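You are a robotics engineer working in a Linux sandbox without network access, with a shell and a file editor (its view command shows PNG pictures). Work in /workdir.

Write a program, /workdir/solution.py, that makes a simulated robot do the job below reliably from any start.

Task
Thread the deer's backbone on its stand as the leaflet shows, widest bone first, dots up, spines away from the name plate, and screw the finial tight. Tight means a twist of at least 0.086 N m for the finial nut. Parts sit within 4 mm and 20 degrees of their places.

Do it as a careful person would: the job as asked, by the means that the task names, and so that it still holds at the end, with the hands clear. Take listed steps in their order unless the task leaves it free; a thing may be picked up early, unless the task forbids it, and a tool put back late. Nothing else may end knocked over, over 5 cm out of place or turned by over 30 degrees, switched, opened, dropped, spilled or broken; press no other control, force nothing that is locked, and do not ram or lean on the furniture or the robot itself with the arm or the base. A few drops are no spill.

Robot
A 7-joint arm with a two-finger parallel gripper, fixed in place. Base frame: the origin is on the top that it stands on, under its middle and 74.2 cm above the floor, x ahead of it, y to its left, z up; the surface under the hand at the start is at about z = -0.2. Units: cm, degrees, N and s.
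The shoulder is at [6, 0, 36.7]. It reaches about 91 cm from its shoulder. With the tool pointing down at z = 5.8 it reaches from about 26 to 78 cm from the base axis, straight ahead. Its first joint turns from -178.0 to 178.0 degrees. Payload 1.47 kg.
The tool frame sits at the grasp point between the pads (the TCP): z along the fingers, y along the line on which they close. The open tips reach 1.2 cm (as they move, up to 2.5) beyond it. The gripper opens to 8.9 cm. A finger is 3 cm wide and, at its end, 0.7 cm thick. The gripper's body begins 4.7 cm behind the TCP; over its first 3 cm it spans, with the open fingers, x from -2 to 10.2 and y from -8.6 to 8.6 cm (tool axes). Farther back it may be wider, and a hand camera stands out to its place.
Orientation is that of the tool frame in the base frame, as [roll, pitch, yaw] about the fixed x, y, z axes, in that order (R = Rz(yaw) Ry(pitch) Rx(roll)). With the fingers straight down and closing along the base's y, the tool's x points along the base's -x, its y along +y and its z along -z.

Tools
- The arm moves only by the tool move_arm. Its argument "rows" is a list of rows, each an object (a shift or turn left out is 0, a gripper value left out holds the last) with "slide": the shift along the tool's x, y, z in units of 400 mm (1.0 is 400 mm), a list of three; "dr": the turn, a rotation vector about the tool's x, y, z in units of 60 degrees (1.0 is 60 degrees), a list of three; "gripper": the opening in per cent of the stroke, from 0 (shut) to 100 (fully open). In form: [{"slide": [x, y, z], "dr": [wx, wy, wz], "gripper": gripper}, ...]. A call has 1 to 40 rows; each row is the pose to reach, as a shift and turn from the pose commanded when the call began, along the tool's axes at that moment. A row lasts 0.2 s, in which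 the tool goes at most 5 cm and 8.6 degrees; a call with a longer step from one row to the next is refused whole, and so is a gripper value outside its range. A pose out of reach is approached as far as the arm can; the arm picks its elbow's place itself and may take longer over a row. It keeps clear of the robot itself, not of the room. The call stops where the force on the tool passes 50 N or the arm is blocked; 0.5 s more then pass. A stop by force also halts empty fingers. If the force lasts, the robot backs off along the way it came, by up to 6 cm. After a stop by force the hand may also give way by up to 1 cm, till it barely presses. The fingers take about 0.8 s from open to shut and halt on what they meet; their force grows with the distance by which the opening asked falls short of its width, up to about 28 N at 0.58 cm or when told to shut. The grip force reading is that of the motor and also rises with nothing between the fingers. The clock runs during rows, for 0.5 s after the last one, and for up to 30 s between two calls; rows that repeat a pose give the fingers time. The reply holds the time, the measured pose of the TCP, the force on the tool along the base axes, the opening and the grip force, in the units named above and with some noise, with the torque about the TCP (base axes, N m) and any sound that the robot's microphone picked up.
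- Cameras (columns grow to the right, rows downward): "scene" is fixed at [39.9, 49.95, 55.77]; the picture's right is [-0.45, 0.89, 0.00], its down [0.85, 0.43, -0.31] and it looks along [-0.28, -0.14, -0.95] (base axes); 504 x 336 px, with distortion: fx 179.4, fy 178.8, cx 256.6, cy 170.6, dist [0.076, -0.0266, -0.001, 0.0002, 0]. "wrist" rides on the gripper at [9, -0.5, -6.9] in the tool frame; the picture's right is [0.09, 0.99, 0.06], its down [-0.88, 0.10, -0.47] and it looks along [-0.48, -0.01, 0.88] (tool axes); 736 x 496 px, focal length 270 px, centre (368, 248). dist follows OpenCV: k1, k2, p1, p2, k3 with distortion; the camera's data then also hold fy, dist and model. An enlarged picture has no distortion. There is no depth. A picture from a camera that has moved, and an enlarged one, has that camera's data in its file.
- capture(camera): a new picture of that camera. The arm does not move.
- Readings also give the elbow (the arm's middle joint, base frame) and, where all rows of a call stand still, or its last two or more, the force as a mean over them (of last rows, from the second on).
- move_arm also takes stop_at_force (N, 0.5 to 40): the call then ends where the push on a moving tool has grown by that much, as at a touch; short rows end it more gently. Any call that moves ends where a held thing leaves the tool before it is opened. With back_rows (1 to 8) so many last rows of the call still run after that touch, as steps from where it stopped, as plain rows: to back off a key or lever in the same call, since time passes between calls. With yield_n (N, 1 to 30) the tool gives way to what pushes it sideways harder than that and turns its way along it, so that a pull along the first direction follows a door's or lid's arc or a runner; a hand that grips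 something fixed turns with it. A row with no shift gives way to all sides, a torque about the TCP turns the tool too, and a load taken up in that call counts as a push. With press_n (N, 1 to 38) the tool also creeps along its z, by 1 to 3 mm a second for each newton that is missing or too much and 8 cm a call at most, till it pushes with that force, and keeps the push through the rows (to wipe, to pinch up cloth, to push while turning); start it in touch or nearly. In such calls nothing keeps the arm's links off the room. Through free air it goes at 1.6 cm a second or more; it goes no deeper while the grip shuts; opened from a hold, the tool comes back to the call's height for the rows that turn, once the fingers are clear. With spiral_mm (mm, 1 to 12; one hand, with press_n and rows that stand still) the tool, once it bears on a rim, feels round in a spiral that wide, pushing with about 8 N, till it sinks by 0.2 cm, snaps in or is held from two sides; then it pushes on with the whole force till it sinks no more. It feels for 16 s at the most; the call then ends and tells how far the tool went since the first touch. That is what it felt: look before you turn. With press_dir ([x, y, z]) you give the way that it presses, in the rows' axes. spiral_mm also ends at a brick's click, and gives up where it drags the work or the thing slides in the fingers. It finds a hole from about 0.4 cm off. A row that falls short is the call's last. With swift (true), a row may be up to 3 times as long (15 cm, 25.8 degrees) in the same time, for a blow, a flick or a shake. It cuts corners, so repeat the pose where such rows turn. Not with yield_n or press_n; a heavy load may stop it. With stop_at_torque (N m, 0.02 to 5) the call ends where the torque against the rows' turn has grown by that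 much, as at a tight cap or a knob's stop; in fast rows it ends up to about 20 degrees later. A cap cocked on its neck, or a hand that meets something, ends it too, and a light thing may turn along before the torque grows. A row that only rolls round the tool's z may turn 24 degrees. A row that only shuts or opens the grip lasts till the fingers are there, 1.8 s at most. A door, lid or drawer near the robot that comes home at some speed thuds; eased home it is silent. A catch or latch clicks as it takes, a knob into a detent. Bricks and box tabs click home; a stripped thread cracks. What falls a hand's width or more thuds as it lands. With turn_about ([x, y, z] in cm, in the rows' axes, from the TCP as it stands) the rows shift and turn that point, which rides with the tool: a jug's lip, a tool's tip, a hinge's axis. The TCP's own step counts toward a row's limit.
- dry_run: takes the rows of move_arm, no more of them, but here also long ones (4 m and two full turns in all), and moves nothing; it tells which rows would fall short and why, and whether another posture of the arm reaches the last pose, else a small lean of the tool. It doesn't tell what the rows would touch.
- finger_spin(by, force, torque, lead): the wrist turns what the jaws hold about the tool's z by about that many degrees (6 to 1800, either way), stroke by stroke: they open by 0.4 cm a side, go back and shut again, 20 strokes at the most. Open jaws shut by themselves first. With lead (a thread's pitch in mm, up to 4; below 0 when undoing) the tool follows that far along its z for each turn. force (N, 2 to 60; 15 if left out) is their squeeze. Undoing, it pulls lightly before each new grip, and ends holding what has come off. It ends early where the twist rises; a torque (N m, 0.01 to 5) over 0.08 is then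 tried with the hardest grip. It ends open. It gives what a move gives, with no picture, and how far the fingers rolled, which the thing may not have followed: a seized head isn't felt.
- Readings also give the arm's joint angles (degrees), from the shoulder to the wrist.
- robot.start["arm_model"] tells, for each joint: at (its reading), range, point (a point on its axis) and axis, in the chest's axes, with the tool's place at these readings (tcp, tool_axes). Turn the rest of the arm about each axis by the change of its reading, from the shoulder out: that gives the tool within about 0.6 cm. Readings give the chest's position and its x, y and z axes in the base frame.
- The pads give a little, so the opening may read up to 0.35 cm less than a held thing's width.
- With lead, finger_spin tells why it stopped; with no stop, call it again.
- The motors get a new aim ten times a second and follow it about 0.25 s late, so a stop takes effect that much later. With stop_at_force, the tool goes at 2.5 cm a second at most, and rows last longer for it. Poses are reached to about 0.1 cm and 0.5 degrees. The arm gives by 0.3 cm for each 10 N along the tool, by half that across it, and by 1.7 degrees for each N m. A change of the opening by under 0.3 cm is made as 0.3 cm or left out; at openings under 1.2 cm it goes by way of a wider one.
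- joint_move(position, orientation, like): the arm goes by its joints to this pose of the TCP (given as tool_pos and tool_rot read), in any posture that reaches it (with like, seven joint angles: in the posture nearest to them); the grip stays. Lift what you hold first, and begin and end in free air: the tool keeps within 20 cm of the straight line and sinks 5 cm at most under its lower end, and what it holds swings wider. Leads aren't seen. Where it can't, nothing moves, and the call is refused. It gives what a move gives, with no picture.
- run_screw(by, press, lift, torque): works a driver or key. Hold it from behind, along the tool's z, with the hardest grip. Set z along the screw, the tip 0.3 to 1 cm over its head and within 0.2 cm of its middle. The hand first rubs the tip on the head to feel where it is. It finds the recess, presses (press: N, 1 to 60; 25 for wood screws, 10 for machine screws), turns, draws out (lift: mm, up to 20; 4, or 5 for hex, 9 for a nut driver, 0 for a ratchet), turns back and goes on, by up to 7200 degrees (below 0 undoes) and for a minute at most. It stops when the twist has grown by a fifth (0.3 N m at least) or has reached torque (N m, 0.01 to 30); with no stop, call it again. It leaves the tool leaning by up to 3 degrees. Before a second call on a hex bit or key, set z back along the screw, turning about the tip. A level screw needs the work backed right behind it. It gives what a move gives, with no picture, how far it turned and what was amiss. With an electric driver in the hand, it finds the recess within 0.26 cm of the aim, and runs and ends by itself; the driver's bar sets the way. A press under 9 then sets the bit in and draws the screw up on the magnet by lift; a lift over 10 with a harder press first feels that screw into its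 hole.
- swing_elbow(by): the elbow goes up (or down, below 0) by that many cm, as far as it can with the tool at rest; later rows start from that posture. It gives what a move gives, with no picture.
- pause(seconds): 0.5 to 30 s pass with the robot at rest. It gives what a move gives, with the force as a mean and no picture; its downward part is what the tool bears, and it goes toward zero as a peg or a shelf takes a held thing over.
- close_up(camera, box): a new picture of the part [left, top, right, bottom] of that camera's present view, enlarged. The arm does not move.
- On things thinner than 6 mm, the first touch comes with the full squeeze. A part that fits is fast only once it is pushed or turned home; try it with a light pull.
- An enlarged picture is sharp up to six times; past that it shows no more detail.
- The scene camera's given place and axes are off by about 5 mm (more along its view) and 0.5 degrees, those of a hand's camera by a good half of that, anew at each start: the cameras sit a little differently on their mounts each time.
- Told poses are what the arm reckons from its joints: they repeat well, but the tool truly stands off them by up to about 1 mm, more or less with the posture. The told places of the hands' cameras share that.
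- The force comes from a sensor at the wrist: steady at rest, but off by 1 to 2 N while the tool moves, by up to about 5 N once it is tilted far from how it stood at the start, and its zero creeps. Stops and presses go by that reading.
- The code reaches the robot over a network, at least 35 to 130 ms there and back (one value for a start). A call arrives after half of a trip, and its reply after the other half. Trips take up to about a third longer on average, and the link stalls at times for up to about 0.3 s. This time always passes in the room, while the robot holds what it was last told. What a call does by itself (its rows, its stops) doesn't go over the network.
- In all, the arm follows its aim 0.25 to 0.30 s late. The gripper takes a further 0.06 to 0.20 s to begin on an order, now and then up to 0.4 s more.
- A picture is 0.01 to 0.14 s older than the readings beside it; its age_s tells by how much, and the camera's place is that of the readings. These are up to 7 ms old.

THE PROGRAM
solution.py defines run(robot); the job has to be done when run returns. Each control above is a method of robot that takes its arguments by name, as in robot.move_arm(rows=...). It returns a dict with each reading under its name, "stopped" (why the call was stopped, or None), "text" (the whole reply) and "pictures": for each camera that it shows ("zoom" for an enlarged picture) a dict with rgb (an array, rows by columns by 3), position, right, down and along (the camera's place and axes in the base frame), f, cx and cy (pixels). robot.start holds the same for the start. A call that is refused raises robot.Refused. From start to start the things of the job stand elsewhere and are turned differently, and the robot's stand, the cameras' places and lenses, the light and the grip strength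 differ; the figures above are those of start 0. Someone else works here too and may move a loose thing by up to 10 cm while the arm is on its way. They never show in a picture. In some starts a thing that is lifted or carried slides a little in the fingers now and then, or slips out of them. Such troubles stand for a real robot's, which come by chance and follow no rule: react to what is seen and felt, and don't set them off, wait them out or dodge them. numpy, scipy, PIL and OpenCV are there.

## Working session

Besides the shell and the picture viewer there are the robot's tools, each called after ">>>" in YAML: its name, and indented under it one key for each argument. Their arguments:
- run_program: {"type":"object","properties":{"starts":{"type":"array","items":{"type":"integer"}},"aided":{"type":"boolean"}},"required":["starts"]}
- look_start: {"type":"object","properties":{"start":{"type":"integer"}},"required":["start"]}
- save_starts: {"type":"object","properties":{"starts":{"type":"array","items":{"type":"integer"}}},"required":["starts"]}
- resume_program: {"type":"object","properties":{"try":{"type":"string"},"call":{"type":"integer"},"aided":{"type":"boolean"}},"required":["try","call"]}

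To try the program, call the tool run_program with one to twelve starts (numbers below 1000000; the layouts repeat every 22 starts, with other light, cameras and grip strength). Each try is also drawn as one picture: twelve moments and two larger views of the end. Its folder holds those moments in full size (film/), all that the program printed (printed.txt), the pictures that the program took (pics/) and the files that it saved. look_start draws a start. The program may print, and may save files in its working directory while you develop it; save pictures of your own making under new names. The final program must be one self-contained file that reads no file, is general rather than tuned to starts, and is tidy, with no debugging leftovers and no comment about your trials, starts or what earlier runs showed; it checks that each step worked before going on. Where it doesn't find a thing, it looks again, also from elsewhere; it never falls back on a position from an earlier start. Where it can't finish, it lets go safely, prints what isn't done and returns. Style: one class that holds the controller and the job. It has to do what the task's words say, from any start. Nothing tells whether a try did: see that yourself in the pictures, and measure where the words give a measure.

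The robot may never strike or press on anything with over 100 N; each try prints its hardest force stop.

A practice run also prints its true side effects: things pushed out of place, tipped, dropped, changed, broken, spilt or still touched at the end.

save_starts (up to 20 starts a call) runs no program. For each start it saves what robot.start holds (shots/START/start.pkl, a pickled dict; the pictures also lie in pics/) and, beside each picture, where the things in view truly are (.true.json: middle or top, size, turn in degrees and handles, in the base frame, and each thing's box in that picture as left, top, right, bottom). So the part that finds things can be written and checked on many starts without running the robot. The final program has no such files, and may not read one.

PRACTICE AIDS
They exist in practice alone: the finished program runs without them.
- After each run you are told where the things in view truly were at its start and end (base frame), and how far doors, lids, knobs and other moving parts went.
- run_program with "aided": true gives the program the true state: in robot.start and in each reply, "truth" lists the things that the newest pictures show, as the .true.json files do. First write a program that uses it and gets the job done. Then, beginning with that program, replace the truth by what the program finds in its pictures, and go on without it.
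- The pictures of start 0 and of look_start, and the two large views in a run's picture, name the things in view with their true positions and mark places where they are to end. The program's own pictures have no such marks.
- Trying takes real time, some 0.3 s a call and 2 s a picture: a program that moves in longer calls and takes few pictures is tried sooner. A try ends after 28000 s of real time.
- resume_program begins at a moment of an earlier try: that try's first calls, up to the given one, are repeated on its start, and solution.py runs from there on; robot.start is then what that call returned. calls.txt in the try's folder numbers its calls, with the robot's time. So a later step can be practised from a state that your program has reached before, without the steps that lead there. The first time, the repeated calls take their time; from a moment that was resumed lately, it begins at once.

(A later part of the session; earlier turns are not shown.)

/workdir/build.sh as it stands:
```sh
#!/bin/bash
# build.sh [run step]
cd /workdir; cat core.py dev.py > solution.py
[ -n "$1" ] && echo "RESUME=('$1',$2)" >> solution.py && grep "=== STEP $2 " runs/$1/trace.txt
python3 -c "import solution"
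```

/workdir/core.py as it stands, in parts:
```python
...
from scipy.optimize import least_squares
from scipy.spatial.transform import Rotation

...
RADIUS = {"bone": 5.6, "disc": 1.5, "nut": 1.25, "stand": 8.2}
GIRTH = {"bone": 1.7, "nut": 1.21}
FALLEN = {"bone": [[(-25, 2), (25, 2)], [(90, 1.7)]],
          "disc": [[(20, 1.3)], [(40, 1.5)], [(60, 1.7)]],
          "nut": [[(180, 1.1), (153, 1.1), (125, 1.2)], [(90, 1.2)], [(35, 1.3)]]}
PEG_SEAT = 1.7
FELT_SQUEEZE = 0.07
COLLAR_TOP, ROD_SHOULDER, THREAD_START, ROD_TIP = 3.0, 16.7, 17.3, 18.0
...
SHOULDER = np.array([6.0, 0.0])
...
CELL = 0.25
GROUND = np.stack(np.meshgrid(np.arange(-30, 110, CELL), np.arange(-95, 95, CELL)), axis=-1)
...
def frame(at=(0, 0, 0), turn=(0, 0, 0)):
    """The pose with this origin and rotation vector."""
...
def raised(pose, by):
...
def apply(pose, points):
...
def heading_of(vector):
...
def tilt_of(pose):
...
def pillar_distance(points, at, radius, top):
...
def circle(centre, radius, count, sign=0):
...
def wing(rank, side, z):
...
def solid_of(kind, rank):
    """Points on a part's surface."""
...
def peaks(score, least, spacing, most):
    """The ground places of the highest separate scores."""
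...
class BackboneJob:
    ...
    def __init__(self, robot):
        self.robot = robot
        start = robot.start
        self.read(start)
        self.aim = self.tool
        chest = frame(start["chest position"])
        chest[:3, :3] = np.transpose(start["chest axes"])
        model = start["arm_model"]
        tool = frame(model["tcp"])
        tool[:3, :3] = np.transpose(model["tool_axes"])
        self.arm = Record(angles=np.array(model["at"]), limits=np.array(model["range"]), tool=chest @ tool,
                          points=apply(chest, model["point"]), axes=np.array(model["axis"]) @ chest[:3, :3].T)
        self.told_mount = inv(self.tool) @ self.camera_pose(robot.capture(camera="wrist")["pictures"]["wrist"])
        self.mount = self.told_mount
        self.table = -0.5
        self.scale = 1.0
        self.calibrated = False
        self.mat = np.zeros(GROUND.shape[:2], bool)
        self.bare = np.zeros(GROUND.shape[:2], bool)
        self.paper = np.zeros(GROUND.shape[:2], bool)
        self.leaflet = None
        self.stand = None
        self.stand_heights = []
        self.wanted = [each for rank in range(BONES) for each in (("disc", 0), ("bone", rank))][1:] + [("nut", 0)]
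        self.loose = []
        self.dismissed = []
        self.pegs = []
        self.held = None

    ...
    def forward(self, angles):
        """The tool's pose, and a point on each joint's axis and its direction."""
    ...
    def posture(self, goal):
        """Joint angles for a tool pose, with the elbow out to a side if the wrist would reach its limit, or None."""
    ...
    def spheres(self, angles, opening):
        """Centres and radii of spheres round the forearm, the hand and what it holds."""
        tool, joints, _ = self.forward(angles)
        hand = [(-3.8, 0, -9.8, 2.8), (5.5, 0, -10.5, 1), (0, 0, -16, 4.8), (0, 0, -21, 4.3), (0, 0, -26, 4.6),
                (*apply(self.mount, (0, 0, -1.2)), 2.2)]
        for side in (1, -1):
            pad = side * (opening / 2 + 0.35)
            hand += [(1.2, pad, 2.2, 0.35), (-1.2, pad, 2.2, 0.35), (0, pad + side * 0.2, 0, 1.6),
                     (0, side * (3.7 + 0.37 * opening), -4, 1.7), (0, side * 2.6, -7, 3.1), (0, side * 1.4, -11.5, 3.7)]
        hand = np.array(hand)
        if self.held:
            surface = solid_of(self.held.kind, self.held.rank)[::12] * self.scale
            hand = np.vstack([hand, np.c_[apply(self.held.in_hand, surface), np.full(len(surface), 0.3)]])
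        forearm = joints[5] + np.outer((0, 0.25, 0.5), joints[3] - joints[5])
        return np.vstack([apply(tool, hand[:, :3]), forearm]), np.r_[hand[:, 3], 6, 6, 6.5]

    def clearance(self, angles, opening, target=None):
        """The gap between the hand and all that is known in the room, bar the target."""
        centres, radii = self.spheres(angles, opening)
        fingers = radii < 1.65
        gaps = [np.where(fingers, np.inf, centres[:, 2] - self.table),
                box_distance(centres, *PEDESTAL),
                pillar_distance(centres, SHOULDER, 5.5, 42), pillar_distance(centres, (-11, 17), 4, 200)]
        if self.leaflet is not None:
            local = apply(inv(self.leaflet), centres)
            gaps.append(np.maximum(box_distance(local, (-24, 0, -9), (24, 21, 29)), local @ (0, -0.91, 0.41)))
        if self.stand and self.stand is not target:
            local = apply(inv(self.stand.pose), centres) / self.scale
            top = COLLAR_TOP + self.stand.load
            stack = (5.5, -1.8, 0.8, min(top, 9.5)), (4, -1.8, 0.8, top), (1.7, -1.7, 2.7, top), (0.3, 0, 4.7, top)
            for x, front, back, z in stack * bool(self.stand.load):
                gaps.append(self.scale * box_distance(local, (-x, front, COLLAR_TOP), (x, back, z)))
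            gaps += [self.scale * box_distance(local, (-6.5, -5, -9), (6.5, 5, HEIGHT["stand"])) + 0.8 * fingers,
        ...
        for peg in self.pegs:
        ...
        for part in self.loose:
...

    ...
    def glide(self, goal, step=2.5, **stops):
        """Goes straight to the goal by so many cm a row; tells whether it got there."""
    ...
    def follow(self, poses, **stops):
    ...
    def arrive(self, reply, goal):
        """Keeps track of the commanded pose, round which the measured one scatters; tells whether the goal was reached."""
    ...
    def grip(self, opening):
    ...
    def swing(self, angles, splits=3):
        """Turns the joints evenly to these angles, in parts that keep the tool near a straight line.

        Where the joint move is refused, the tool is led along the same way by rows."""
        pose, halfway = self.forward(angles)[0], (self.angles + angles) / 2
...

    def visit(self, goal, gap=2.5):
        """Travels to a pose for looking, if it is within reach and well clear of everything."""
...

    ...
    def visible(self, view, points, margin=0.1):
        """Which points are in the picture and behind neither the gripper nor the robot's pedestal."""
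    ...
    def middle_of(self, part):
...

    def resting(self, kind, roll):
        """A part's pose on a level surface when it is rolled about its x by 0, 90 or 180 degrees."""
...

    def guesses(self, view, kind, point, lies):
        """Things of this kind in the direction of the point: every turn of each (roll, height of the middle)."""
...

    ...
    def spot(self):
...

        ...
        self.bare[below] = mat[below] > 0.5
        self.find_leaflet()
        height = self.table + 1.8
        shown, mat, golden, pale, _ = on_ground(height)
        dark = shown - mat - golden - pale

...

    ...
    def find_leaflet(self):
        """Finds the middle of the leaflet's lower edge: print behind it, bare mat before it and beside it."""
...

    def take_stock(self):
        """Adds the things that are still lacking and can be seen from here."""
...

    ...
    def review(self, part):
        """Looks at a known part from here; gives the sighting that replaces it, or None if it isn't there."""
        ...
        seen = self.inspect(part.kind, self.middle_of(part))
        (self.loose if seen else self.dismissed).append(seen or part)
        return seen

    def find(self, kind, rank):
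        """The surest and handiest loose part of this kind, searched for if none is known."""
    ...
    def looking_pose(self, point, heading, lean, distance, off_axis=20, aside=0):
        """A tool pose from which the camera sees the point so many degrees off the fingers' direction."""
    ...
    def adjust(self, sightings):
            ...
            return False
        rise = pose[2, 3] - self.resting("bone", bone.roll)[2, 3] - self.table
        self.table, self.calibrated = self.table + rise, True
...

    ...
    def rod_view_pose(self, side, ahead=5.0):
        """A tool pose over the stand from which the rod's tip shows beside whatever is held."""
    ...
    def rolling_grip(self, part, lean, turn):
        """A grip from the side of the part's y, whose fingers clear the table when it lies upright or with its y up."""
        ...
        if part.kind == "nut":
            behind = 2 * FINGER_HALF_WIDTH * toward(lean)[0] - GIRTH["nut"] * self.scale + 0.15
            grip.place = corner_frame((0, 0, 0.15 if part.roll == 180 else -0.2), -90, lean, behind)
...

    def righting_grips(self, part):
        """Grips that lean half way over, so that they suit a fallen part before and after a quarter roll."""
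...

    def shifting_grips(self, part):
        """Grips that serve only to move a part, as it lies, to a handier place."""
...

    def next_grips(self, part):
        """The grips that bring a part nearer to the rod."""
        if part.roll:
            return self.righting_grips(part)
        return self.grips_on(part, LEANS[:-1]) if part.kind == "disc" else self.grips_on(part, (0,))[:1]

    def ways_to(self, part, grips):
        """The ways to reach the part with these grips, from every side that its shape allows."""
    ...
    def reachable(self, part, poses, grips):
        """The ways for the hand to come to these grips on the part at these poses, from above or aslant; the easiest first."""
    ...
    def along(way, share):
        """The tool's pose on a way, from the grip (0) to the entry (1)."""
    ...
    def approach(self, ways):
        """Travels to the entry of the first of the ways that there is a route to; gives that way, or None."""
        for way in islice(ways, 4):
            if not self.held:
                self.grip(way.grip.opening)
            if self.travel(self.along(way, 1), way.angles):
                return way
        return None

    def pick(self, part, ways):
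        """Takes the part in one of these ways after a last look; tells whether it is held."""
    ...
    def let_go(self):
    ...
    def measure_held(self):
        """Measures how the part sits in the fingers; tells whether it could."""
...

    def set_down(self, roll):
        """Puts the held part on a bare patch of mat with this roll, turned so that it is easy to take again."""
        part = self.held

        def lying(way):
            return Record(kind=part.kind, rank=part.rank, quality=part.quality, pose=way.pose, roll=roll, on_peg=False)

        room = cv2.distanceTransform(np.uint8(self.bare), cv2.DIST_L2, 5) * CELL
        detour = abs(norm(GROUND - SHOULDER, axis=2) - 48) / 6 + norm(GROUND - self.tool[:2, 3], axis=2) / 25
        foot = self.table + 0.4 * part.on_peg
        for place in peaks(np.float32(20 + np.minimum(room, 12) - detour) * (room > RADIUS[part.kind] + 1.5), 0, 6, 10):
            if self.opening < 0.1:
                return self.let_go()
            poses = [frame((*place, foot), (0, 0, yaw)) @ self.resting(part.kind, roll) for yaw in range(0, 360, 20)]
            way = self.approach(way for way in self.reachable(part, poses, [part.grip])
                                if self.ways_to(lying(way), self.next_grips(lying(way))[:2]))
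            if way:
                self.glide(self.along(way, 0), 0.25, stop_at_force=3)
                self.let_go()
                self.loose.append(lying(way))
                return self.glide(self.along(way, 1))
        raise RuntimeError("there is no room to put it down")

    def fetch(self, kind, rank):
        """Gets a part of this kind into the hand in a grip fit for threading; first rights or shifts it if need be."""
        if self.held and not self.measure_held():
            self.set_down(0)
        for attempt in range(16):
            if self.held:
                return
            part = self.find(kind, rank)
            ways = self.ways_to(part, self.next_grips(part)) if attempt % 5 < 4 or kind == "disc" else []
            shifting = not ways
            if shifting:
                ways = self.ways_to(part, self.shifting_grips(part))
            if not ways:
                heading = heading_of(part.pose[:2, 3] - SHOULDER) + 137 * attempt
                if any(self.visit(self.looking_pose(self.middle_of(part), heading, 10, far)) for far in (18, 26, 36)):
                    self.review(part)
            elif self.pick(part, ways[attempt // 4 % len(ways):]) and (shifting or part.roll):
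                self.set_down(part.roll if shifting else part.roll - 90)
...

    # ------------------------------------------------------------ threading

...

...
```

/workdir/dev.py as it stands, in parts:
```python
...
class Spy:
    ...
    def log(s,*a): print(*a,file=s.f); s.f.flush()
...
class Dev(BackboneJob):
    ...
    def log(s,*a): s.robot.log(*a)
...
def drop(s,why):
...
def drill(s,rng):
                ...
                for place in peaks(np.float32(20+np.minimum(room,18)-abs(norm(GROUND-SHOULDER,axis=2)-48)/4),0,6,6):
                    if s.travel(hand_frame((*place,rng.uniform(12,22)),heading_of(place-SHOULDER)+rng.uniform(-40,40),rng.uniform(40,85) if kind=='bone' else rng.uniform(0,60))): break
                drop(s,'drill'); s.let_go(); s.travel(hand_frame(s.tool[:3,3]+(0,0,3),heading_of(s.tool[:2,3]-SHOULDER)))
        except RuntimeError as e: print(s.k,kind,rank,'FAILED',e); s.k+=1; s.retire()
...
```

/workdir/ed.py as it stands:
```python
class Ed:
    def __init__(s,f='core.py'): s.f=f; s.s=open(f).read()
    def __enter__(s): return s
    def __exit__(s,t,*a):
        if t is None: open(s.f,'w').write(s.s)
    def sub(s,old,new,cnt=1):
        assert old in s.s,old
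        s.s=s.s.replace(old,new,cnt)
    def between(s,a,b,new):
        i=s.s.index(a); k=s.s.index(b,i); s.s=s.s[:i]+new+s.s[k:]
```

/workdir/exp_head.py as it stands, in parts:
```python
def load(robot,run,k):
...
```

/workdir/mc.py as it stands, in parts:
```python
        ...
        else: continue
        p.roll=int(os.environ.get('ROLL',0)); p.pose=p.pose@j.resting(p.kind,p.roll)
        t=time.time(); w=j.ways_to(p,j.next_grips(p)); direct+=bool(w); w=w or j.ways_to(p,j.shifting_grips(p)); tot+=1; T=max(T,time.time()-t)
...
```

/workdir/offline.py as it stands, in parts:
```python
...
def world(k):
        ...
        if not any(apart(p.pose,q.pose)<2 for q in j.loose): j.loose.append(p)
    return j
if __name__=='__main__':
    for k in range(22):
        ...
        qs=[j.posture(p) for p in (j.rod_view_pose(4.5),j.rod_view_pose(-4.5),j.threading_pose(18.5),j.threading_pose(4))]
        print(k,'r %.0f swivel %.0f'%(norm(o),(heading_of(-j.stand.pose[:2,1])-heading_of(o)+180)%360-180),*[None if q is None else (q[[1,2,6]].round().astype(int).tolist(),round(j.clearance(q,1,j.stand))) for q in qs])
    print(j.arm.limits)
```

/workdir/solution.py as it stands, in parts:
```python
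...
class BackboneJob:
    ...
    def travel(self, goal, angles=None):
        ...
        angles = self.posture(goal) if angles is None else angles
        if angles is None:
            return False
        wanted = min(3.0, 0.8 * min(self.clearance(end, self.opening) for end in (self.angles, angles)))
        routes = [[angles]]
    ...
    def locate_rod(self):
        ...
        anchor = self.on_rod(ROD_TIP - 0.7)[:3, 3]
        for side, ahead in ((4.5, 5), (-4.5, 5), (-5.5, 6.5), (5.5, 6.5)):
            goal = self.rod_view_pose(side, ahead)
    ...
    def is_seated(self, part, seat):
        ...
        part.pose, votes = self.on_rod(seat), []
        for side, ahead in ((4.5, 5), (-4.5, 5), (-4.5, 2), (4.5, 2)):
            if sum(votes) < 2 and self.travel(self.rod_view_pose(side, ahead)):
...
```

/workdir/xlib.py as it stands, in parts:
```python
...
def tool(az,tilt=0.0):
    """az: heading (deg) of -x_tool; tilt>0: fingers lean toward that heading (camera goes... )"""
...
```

View /workdir/v/a.png

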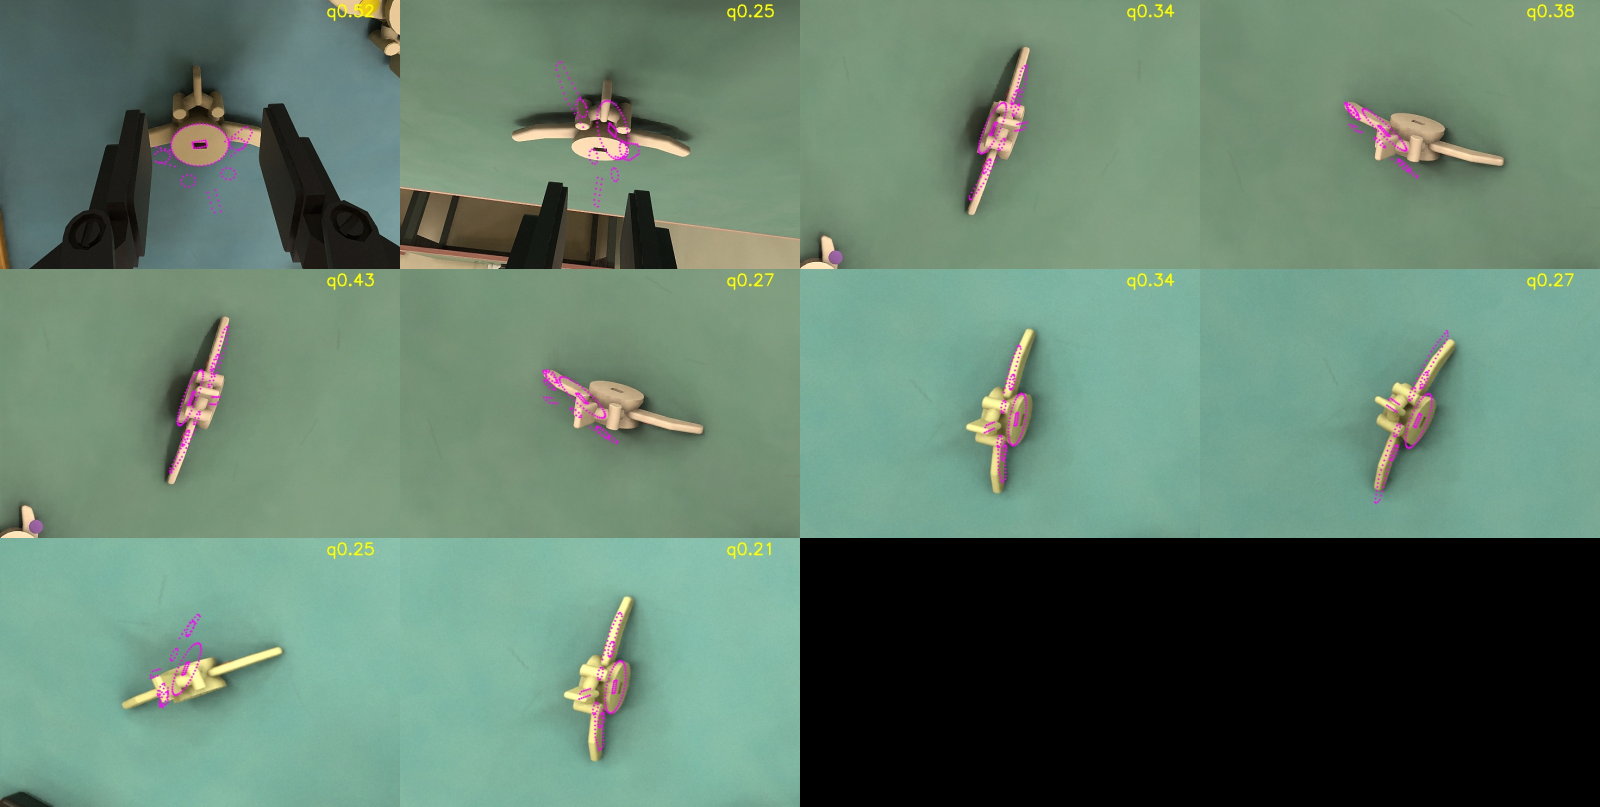

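```bash
cd /workdir && grep -h "^< inspect bone" runs/024*/trace.txt | grep -o "tilt [0-9]*" | sort | uniq -c; cat > /tmp/e.py <<'EOF'
from ed import Ed
with Ed() as e:
    e.sub("from scipy.spatial.transform","from scipy.spatial import ConvexHull\nfrom scipy.spatial.transform")
    e.sub('''GIRTH = {"bone": 1.7, "nut": 1.21}
''','')
    e.sub('''"bone": [[(-25, 2), (25, 2)], [(90, 1.7)]],''','''"bone": [[(-25, 2), (25, 2)]],''')
    e.sub('''PEG_SEAT = 1.7
''','''TIPPING_ROLL = 55
PEG_SEAT = 1.7
''')
    e.sub('''        self.leaflet = None
''','''        self.walls = np.zeros((0, 3))
        self.bumped = False
        self.leaflet = None
''')
    e.sub('''(0, 0.25, 0.5), joints[3] - joints[5])
        return np.vstack([apply(tool, hand[:, :3]), forearm]), np.r_[hand[:, 3], 6, 6, 6.5]''','''(0, 0.25, 0.5, 1), joints[3] - joints[5])
        return np.vstack([apply(tool, hand[:, :3]), forearm]), np.r_[hand[:, 3], 6, 6, 6.5, 7]''')
    e.sub('''        """The gap between the hand and all that is known in the room, bar the target."""''','''        """The gap between the arm and all that is known in the room; the fingers may touch a target and the table."""''')
    e.sub('''        gaps = [np.where(fingers, np.inf, centres[:, 2] - self.table),
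''','''        gaps = [np.where(fingers & bool(target), np.inf, centres[:, 2] - self.table),
                *(-centres[:, :2] @ wall[:2] - wall[2] for wall in self.walls),
''')
    e.sub("if self.stand and self.stand is not target:","if self.stand:")
    e.sub('''        self.find_leaflet()
''','''        self.find_leaflet()
        self.find_walls()
''')
    e.sub('''    def take_stock(self):''','''    def find_walls(self):
        """Reckons with a wall behind every edge of the mat that has been seen, except on the side that the leaflet faces."""
        edges = ConvexHull(np.vstack([GROUND[self.mat], circle((*SHOULDER, 0), 24, 12)[:, :2]])).equations
        if self.leaflet is not None:
            edges = edges[edges[:, :2] @ self.leaflet[:2, 1] > -0.5]
        self.walls = edges - (0, 0, 2)

    def take_stock(self):''')
    e.between('''        Where the joint move is refused''','''    def visit(''','''        Where the joint move is refused, or after a bump, the tool feels its way along by rows."""
        pose, halfway = self.forward(angles)[0], (self.angles + angles) / 2
        middle = self.forward(halfway)[0][:3, 3]
        bow = norm(middle - (pose + self.tool)[:3, 3] / 2)
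        if splits and (bow > 14 or middle[2] < min(pose[2, 3], self.tool[2, 3]) - 3):
            return self.swing(halfway, splits - 1) and self.swing(angles, splits - 1)
        orientation = Rotation.from_matrix(pose[:3, :3]).as_euler("xyz", degrees=True)
        if not self.bumped:
            with suppress(self.robot.Refused):
                reply = self.robot.joint_move(position=pose[:3, 3].tolist(), orientation=orientation.tolist(), like=angles.tolist())
                self.bumped = any(word in str(reply["stopped"]) for word in ("force", "blocked"))
                return self.arrive(reply, pose)
        count = 2 + int(abs(angles - self.angles).sum() / 3)
        poses = [self.forward(each)[0] for each in np.linspace(self.angles, angles, count)[1:]]
        return all(self.follow(poses[index:index + 36], stop_at_force=10) for index in range(0, len(poses), 36))

''')
    e.between('''    def resting(self''','''    def guesses(self''','''    def resting(self, part, roll):
        """The part's pose on a level surface when it is rolled about its x by so many degrees."""
        pose = frame(turn=(roll, 0, 0))
        return raised(pose, -apply(pose, solid_of(part.kind, part.rank))[:, 2].min() * self.scale)

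''')
    e.sub('self.resting("bone", bone.roll)','self.resting(bone, bone.roll)')
    e.sub('''        (self.loose if seen else self.dismissed)''','''        if seen and part.kind == "bone":
            tips = apply(seen.pose, [wing(part.rank, side, 1)[3] * self.scale for side in (1, -1)])
            seen.rank = seen.rank if self.visible(seen.view, tips).any() else part.rank
        (self.loose if seen else self.dismissed)''')
    e.sub('''- GIRTH["nut"] * self.scale + 0.15''','''- RADIUS["nut"] * self.scale + 0.19''')
    e.between('''    def righting_grips(self''','''    def shifting_grips''','')
    e.sub('''        """The grips that bring a part nearer to the rod."""
        if part.roll:
            return self.righting_grips(part)
''','''        """The grips for threading a part or, if it has fallen over, for rolling it back."""
        if part.roll:
            choices = [(60, 0), (56, 0)] + [(30, 180), (34, 180)] * (part.kind == "nut")
            return [self.rolling_grip(part, *choice) for choice in choices]
''')
    e.between('''    def set_down(self''','''    # ------------------------------------------------------------ threading''','''    def set_down(self, roll):
        """Puts the held part on a bare patch of mat with this roll, turned so that it is easy to take again.

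        From the tipping roll it falls upright by itself; the camera then keeps the hand a little off the table."""
        part, tipping = self.held, roll == TIPPING_ROLL

        def lying(way):
            return Record(kind=part.kind, rank=part.rank, quality=part.quality, pose=way.pose, roll=roll, on_peg=False)

        room = cv2.distanceTransform(np.uint8(self.bare), cv2.DIST_L2, 5) * CELL
        detour = abs(norm(GROUND - SHOULDER, axis=2) - 48) / 6 + norm(GROUND - self.tool[:2, 3], axis=2) / 25
        foot = self.table + 0.4 * part.on_peg + 2.8 * tipping
        for place in peaks(np.float32(20 + np.minimum(room, 12) - detour) * (room > RADIUS[part.kind] + 1.5), 0, 6, 10):
            poses = [frame((*place, foot), (0, 0, yaw)) @ self.resting(part, roll) for yaw in range(0, 360, 20)]
            way = self.approach(way for way in self.reachable(part, poses, [part.grip])
                                if tipping or self.ways_to(lying(way), self.next_grips(lying(way))[:2]))
            if self.opening < 0.1:
                return self.let_go()
            if way:
                self.glide(self.along(way, 0), 0.25, stop_at_force=3)
                self.let_go()
                self.loose += [] if tipping else [lying(way)]
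                return self.glide(self.along(way, 1))
        raise RuntimeError("there is no room to put it down")

    def fetch(self, kind, rank):
        """Gets a part of this kind into the hand in a grip fit for threading; first rights or shifts it if need be."""
        if self.held and not self.measure_held():
            self.set_down(0)
        failures = 0
        for _ in range(16):
            if self.held:
                return
            part = self.find(kind, rank)
            ways = self.ways_to(part, self.next_grips(part)) if failures % 5 < 4 or kind == "disc" else []
            shifting = not ways
            if shifting:
                ways = self.ways_to(part, self.shifting_grips(part))
            failures += 1
            if not ways:
                heading = heading_of(part.pose[:2, 3] - SHOULDER) + 137 * failures
                if any(self.visit(self.looking_pose(self.middle_of(part), heading, 10, far)) for far in (18, 26, 36)):
                    self.review(part)
            elif self.pick(part, ways[failures // 4 % len(ways):]):
                failures, self.bumped = 0, False
                if shifting:
                    self.set_down(part.roll)
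                elif part.roll:
                    self.set_down(TIPPING_ROLL if (kind, part.roll) == ("bone", 180) else part.roll - 90)
        if not self.held:
            raise RuntimeError("it could not be picked up")

''')
    e.sub('''            if not self.held:
                self.grip(way.grip.opening)
''','''            if not self.held:
                self.grip(way.grip.opening)
            elif self.opening < 0.1:
                break
''')
with Ed('offline.py') as e:
    e.sub("    return j\n","    if k in MATS: j.mat=j.bare=MATS[k]; j.find_walls()\n    return j\n")
    e.sub("NAMES=","MATS=pickle.load(open('mats.pkl','rb'))\nNAMES=")
    e.sub("j.clearance(q,1,j.stand)","j.clearance(q,1)")
with Ed('mc.py') as e: e.sub("j.resting(p.kind,p.roll)","j.resting(p,p.roll)")
EOF
python3 /tmp/e.py; grep -h "STOP the held" runs/024*/trace.txt | head -1 | sed 's/.*STOP//' | cut -c1-200; cat > t1.py <<'EOF'
from offline import *
import time
for k in range(22):
    j=world(k); out=[]; t=time.time(); W=j.walls
    for p in sorted(j.loose,key=lambda p:p.rank+(p.kind=='nut')*9+(p.kind=='bone')*.1):
        p.on_peg=p.kind=='disc'; j.stand.load={'bone':p.rank*2.4,'disc':11.5,'nut':13.9}[p.kind]
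        j.loose=[q for q in j.loose if q is not p or p.kind=='disc']
        w=j.ways_to(p,j.next_grips(p)); c=w and round(w[0].cost,1)
        j.walls=W[:0]; w0=j.ways_to(p,j.next_grips(p)); c0=w0 and round(w0[0].cost,1); j.walls=W
        if c0!=c: out.append(f'WALL {p.kind}{p.rank} {c0}->{c}')
        if w: continue
        w=j.ways_to(p,j.shifting_grips(p))
        out.append(f"{p.kind[0]}{p.rank} "+(f"L{180-tilt_of(w[0].grip.place):.0f}w{w[0].grip.width/j.scale:.0f}" if w else 'NONE'))
    j.stand.load=0
    print(k,'%.0fs'%(time.time()-t),len(W),'start gap %.0f'%j.clearance(j.angles,8.8),'rod',[round(j.clearance(j.posture(j.rod_view_pose(s)),1),1) for s in(4.5,-4.5)],' | '.join(out))
EOF
python3 t1.py | sed 's/np.float64//g'
```

```text
     79 tilt 0
      1 tilt 178
      2 tilt 179
     32 tilt 180
 the held thing left the tool; the commanded pose is now the measured one ['stopped: the held thing left the tool; the commanded pose is now the measured one']
0 2s 14 start gap 9 rod [(6.6), (6.6)] b1 L26w0 | b2 L18w6 | b3 L10w0 | b4 L26w6
1 4s 20 start gap 15 rod [(6.6), (6.6)] b3 L0w0 | b4 L26w3 | n0 L18w2
2 2s 19 start gap 11 rod [(6.6), (6.6)] b2 L18w6 | b4 L42w6
3 3s 16 start gap 5 rod [(6.6), (6.6)] b1 L34w6 | b4 L10w6
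4 2s 21 start gap 12 rod [(6.6), (6.6)] b4 L18w3
5 5s 19 start gap 4 rod [(6.6), (6.6)] b4 L26w0 | n0 L26w2
6 3s 12 start gap 12 rod [(6.6), (6.6)] b1 L10w6 | b3 L10w6 | n0 L26w2
7 1s 17 start gap 14 rod [(6.0), (6.6)] 
8 3s 17 start gap 15 rod [(6.6), (6.6)] 
9 2s 9 start gap 11 rod [(6.6), (6.6)] b4 L26w6 | b5 L0w6
10 3s 18 start gap 7 rod [(6.6), (6.6)] b4 L34w6
11 3s 14 start gap 10 rod [(6.6), (6.6)] b0 L18w0 | b2 L10w0 | n0 L10w2
12 2s 19 start gap 11 rod [(0.8), (6.6)] b2 L26w0 | b5 L18w0
13 5s 14 start gap 14 rod [(6.6), (6.6)] b2 L34w6
14 2s 16 start gap 13 rod [(6.6), (6.6)] b1 L18w0
15 2s 18 start gap 8 rod [(6.6), (6.6)] b1 L18w0
16 2s 11 start gap 12 rod [(6.6), (6.6)] b0 L0w6 | b2 L10w6 | b4 L26w3
17 1s 11 start gap 9 rod [(6.6), (6.6)] b1 L18w0
18 2s 21 start gap 8 rod [(6.6), (6.6)] b3 L0w0 | b4 L26w0
19 4s 21 start gap 7 rod [(6.6), (6.6)] b1 L26w6 | b4 L18w3
20 2s 14 start gap 10 rod [(6.6), (6.6)] b0 L10w6
21 2s 20 start gap 17 rod [(6.6), (6.6)] 
```

```bash
cd /workdir && cat > /tmp/t.py <<'EOF'
from offline import *
j=world(12)
for s,a in((4.5,5),(-4.5,5),(4.5,2),(5.5,6.5)):
    q=j.posture(j.rod_view_pose(s,a)); c,r=j.spheres(q,1)
    print(q,j.clearance(q,1),'elbow',c[-1],'post',(pillar_distance(c,(-11,17),4,200)-r).min(),'wall',(-(c[:,:2]@j.walls[:,:2].T+j.walls[:,2]).max(1)-r).min())
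print(j.walls)
EOF
python3 /tmp/t.py; grep -m6 -A1 "^> check_stand" runs/022_start12/trace.txt | cut -c1-160 | head -8
```

```text
[-47.7 -34.5   0.  163.    0.   51.5 135.3] 0.8079679346398692 elbow [-2.2  9.1 63.8] post 0.8079679346398692 wall 22.983348648758962
[-58.6 -18.    0.  150.9   0.   47.2 124.4] 6.62003824578482 elbow [ 3.9  3.5 66.2] post 9.114424817495586 wall 30.82722805208985
[-52.6 -40.3   0.  166.3   0.   54.  130.4] -1.5467023028482298 elbow [-3.1 11.9 62.5] post -1.5467023028482298 wall 20.142941089769934
[-44.  -33.4   0.  162.3   0.   51.1 139. ] 1.3146997739473605 elbow [-2.4  8.2 64.1] post 1.3146997739473605 wall 23.70573975571482
[[   0.1   -1.   -95.9]
 [   1.    -0.   -69.8]
 [   1.     0.2  -64.1]
 [   1.     0.1  -60.5]
 [   0.9   -0.4  -99.8]
 [   0.3   -0.9 -103.6]
 [  -0.    -1.   -96. ]
 [   0.1   -1.   -94.2]
 [   0.1   -1.   -94.3]
 [  -0.3    0.9  -41.5]
 [  -0.5    0.9  -39. ]
 [   0.3    1.   -53.4]
 [   0.1    1.   -44.2]
 [  -0.1    1.   -43.1]
 [  -0.     1.   -43.8]
 [   1.     0.1  -60.7]
 [   1.     0.1  -60.7]
 [   0.1   -1.   -94.8]
 [   0.1   -1.   -94.7]]
> check_stand
   #115 t93.2 joint_move   [-0.76, -37.86, 25.97] F [0.3, 0.5, -0.1] Tz 0.0 w 0.36 25.3 q [-110  -11   10  140    3   51  170]  
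--
> check_stand
   #129 t104.8 joint_move   [24.15, -19.9, 23.94] F [0.3, 0.2, -0.4] Tz -0.01 w 0.36 26.0 q [-48 -35   1 163   1  52 135]  
--
> check_stand
   #158 t146.2 joint_move   [24.13, -19.96, 23.85] F [0.3, 0.2, 0.2] Tz 0.01 w 2.56 1.5 q [-49 -34   1 163   1  51 135]  
```

```bash
cd /workdir && cat > /tmp/e.py <<'EOF'
from ed import Ed
with Ed() as e:
    e.sub("for side, ahead in ((4.5, 5), (-4.5, 5), (-5.5, 6.5), (5.5, 6.5)):","for side, ahead in ROD_VIEWS:")
    e.sub("for side, ahead in ((4.5, 5), (-4.5, 5), (-4.5, 2), (4.5, 2)):","for side, ahead in ROD_VIEWS:")
    e.sub("\n\nCELL =","\nROD_VIEWS = (4.5, 5), (-4.5, 5), (-5.5, 6.5), (5.5, 6.5)\n\nCELL =")
    e.sub('''        if angles is None:
            return False
        wanted''','''        if angles is None or self.clearance(angles, self.opening) < -0.5:
            return False
        wanted''')
with Ed('dev.py') as e:
    e.sub("drop(s,'drill'); s.let_go();","s.log('!!! DROP'); s.grip(5); s.let_go();")
    e.sub("rng.uniform(12,22)),heading_of(place-SHOULDER)+rng.uniform(-40,40)","rng.uniform(10,18)),heading_of(place-SHOULDER)+rng.choice([-90,90])+rng.uniform(-20,20)")
EOF
python3 /tmp/e.py; ./build.sh; echo "DRILL=lambda r:[('bone',int(r.integers(0,3)),2),('bone',int(r.integers(3,6)),3),('nut',0,2)]" >> solution.py
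```

```text
(no output)
```

>>> run_program:
  starts: [1,6,8,11]
  aided: true

```text
start 1: the program ran to its end; ended at 647 s after 467 calls; force stops 0; side effects: none; picture: runs/025_start1/film.png
truly, at the start (base frame, cm): red-dotted vertebra middle [51.3, -34.2, 0.1], turned 99.0 degrees; felt disc middle [56.2, -17.1, 1.1], turned -34.0 degrees; orange-dotted vertebra middle [56.0, -9.0, 0.1], turned 153.0 degrees; felt disc middle [60.4, -19.9, 1.1], turned -34.0 degrees; yellow-dotted vertebra middle [21.2, 20.0, 0.1], turned -60.0 degrees; felt disc middle [64.5, -22.8, 1.1], turned -34.0 degrees; green-dotted vertebra middle [36.2, -3.8, 0.1], turned 31.0 degrees; felt disc middle [68.7, -25.6, 1.1], turned -34.0 degrees; blue-dotted vertebra middle [18.0, -7.8, 0.1], turned 85.0 degrees; felt disc middle [72.8, -28.4, 1.1], turned -34.0 degrees; purple-dotted vertebra middle [38.5, -23.7, 0.1], turned 118.0 degrees; finial nut middle [70.1, -41.9, 0.3], turned 134.0 degrees; backbone leaflet middle [64.2, 10.6, 12.2], turned -53.0 degrees; backbone stand middle [45.4, -13.0, 7.9], turned -45.0 degrees; disc board middle [64.5, -22.8, 0.4], turned -34.0 degrees
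truly, at the end (base frame, cm): red-dotted vertebra middle [53.1, -31.1, 0.1], turned 140.0 degrees; felt disc middle [56.2, -17.1, 1.1], turned -34.0 degrees; orange-dotted vertebra middle [56.0, -9.0, 0.1], turned 153.0 degrees; felt disc middle [60.4, -19.9, 1.1], turned -34.0 degrees; felt disc middle [64.5, -22.8, 1.1], turned -34.0 degrees; green-dotted vertebra middle [36.2, -3.8, 0.1], turned 31.0 degrees; felt disc middle [68.7, -25.6, 1.1], turned -34.0 degrees; blue-dotted vertebra middle [18.0, -7.8, 0.1], turned 85.0 degrees; felt disc middle [72.8, -28.4, 1.1], turned -34.0 degrees; purple-dotted vertebra middle [33.1, -23.1, 0.1], turned 160.0 degrees; finial nut middle [27.8, -39.8, 0.3], turned 148.0 degrees; backbone stand middle [45.4, -13.0, 7.9], turned -45.0 degrees; disc board middle [64.5, -22.8, 0.4], turned -34.0 degrees
2 bone 0 fetched True calls 10
3 bone 0 FAILED it could not be picked up
4 bone 5 fetched True calls 10
5 bone 5 FAILED it could not be picked up
6 nut 0 fetched True calls 23
7 nut 0 fetched True calls 92
8 nut 0 fetched True calls 16
real 602 s

start 6: the program ran to its end; ended at 891 s after 610 calls; force stops 0; side effects: none; picture: runs/025_start6/film.png
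truly, at the start (base frame, cm): red-dotted vertebra middle [20.7, 65.9, 0.8], turned -76.0 degrees; felt disc middle [40.4, 30.7, 1.7], turned -91.0 degrees; orange-dotted vertebra middle [31.9, 70.1, 0.8], turned -98.0 degrees; felt disc middle [40.3, 25.9, 1.7], turned -91.0 degrees; yellow-dotted vertebra middle [32.5, 59.6, 0.8], turned 50.0 degrees; felt disc middle [40.2, 21.1, 1.7], turned -91.0 degrees; green-dotted vertebra middle [26.6, 8.1, 0.8], turned 24.0 degrees; felt disc middle [40.2, 16.3, 1.7], turned -91.0 degrees; blue-dotted vertebra middle [26.3, 21.3, 0.8], turned -22.0 degrees; felt disc middle [40.1, 11.5, 1.7], turned -91.0 degrees; purple-dotted vertebra middle [15.1, 32.0, 0.8], turned 82.0 degrees; finial nut middle [19.1, 11.3, 0.9], turned 71.0 degrees; disc board middle [40.2, 21.1, 1.1], turned -91.0 degrees; backbone stand middle [28.8, 44.6, 8.2], turned -77.0 degrees; backbone leaflet middle [55.3, 41.0, 13.3], turned -90.0 degrees
truly, at the end (base frame, cm): red-dotted vertebra middle [20.7, 65.9, 0.8], turned -76.0 degrees; felt disc middle [42.4, 22.6, 1.7], turned -132.0 degrees; orange-dotted vertebra middle [34.8, 41.1, 2.8], turned 154.0 degrees; felt disc middle [41.6, 15.2, 0.9], turned -161.0 degrees; yellow-dotted vertebra middle [32.5, 59.6, 0.8], turned 50.0 degrees; felt disc middle [40.9, 10.3, 0.9], turned -135.0 degrees; green-dotted vertebra middle [5.5, 48.6, 0.8], turned -120.0 degrees; felt disc middle [40.4, 5.9, 0.9], turned -70.0 degrees; blue-dotted vertebra middle [25.6, 21.8, 0.8], turned -12.0 degrees; felt disc middle [39.7, 3.5, 1.7], turned -35.0 degrees; purple-dotted vertebra middle [15.1, 32.0, 0.8], turned 82.0 degrees; finial nut middle [26.6, 18.2, 0.9], turned -148.0 degrees; disc board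 middle [41.0, 13.2, 1.1], turned -98.0 degrees; backbone stand middle [41.8, 31.4, 8.2], turned -92.0 degrees; backbone leaflet middle [57.2, 41.0, 13.3], turned -89.0 degrees
2 bone 1 fetched True calls 23
3 bone 1 fetched True calls 19
4 bone 1 FAILED it was not found
5 bone 3 fetched True calls 23
6 bone 3 fetched True calls 17
7 bone 3 fetched True calls 18
8 bone 3 FAILED it could not be picked up
9 nut 0 FAILED it could not be picked up
real 935 s

start 8: the program ran to its end; ended at 697 s after 494 calls; force stops 0; side effects: none; picture: runs/025_start8/film.png
truly, at the start (base frame, cm): red-dotted vertebra middle [34.7, -13.1, 0.0], turned -8.0 degrees; felt disc middle [65.9, -10.1, 1.0], turned -30.0 degrees; orange-dotted vertebra middle [32.7, 12.0, 0.0], turned 0.0 degrees; felt disc middle [70.3, -12.7, 1.0], turned -30.0 degrees; yellow-dotted vertebra middle [62.4, -21.3, 0.0], turned -31.0 degrees; felt disc middle [74.7, -15.2, 1.0], turned -30.0 degrees; green-dotted vertebra middle [46.9, 12.7, 0.0], turned -84.0 degrees; felt disc middle [79.1, -17.7, 1.0], turned -30.0 degrees; blue-dotted vertebra middle [59.9, 0.9, 0.0], turned 108.0 degrees; felt disc middle [83.5, -20.2, 1.0], turned -30.0 degrees; purple-dotted vertebra middle [52.8, -27.0, 0.0], turned 71.0 degrees; finial nut middle [56.3, -15.6, 0.2], turned 96.0 degrees; backbone leaflet middle [71.9, 14.3, 12.7], turned -40.0 degrees; backbone stand middle [49.3, -6.9, 7.9], turned 7.0 degrees
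truly, at the end (base frame, cm): red-dotted vertebra middle [34.7, -13.1, 0.0], turned -8.0 degrees; felt disc middle [65.9, -10.1, 1.0], turned -30.0 degrees; orange-dotted vertebra middle [32.7, 12.0, 0.0], turned 0.0 degrees; felt disc middle [70.3, -12.7, 1.0], turned -30.0 degrees; yellow-dotted vertebra middle [29.4, 41.1, 2.1], turned -106.0 degrees; felt disc middle [74.7, -15.2, 1.0], turned -30.0 degrees; felt disc middle [79.1, -17.7, 1.0], turned -30.0 degrees; blue-dotted vertebra middle [59.9, 0.9, 0.0], turned 108.0 degrees; felt disc middle [83.5, -20.2, 1.0], turned -30.0 degrees; purple-dotted vertebra middle [52.8, -27.0, 0.0], turned 71.0 degrees; finial nut middle [40.6, 33.2, 0.2], turned 32.0 degrees; backbone leaflet middle [71.9, 14.3, 12.7], turned -40.0 degrees; backbone stand middle [49.3, -6.9, 7.9], turned 7.0 degrees
2 bone 2 fetched True calls 10
3 bone 2 FAILED it was not found
4 bone 3 fetched True calls 10
5 bone 3 fetched True calls 34
6 bone 3 fetched True calls 19
7 bone 3 fetched True calls 33
8 nut 0 fetched True calls 10
9 nut 0 fetched True calls 37
10 nut 0 fetched True calls 44
real 829 s

start 11: the program ran to its end; ended at 439 s after 273 calls; force stops 0; side effects: none; picture: runs/025_start11/film.png
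truly, at the start (base frame, cm): red-dotted vertebra middle [24.7, 6.7, 0.7], turned 132.0 degrees; felt disc middle [52.7, -12.2, 1.7], turned -41.0 degrees; orange-dotted vertebra middle [35.2, -29.6, 0.7], turned 118.0 degrees; felt disc middle [56.5, -15.6, 1.7], turned -41.0 degrees; yellow-dotted vertebra middle [60.7, -51.3, 0.7], turned 66.0 degrees; felt disc middle [60.3, -19.0, 1.7], turned -41.0 degrees; green-dotted vertebra middle [39.6, -39.0, 0.7], turned -33.0 degrees; felt disc middle [64.2, -22.3, 1.7], turned -41.0 degrees; blue-dotted vertebra middle [44.9, -2.4, 0.7], turned 31.0 degrees; felt disc middle [68.0, -25.7, 1.7], turned -41.0 degrees; purple-dotted vertebra middle [21.4, -14.3, 0.7], turned -29.0 degrees; finial nut middle [75.1, -28.0, 0.8], turned -32.0 degrees; backbone stand middle [41.6, -15.5, 8.6], turned -43.0 degrees; disc board middle [60.3, -19.0, 1.0], turned -41.0 degrees; backbone leaflet middle [60.1, 6.9, 13.0], turned -48.0 degrees
truly, at the end (base frame, cm): red-dotted vertebra middle [24.7, 6.7, 0.7], turned 132.0 degrees; felt disc middle [52.7, -12.2, 1.7], turned -41.0 degrees; orange-dotted vertebra middle [51.6, -32.6, 0.7], turned -20.0 degrees; felt disc middle [56.5, -15.6, 1.7], turned -41.0 degrees; yellow-dotted vertebra middle [60.7, -51.3, 0.7], turned 66.0 degrees; felt disc middle [60.3, -19.0, 1.7], turned -41.0 degrees; green-dotted vertebra middle [39.6, -39.0, 0.7], turned -33.0 degrees; felt disc middle [64.2, -22.3, 1.7], turned -41.0 degrees; blue-dotted vertebra middle [30.6, -29.4, 0.7], turned -20.0 degrees; felt disc middle [68.0, -25.7, 1.7], turned -41.0 degrees; purple-dotted vertebra middle [21.4, -14.3, 0.7], turned -29.0 degrees; finial nut middle [25.0, -41.7, 0.8], turned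 117.0 degrees; backbone stand middle [41.6, -15.5, 8.6], turned -43.0 degrees; disc board middle [60.3, -19.0, 1.0], turned -41.0 degrees
2 bone 1 fetched True calls 10
3 bone 1 FAILED there is no room to put it down
4 bone 4 fetched True calls 10
5 bone 4 FAILED there is no room to put it down
6 nut 0 fetched True calls 23
7 nut 0 fetched True calls 46
8 nut 0 fetched True calls 47
real 425 s
```

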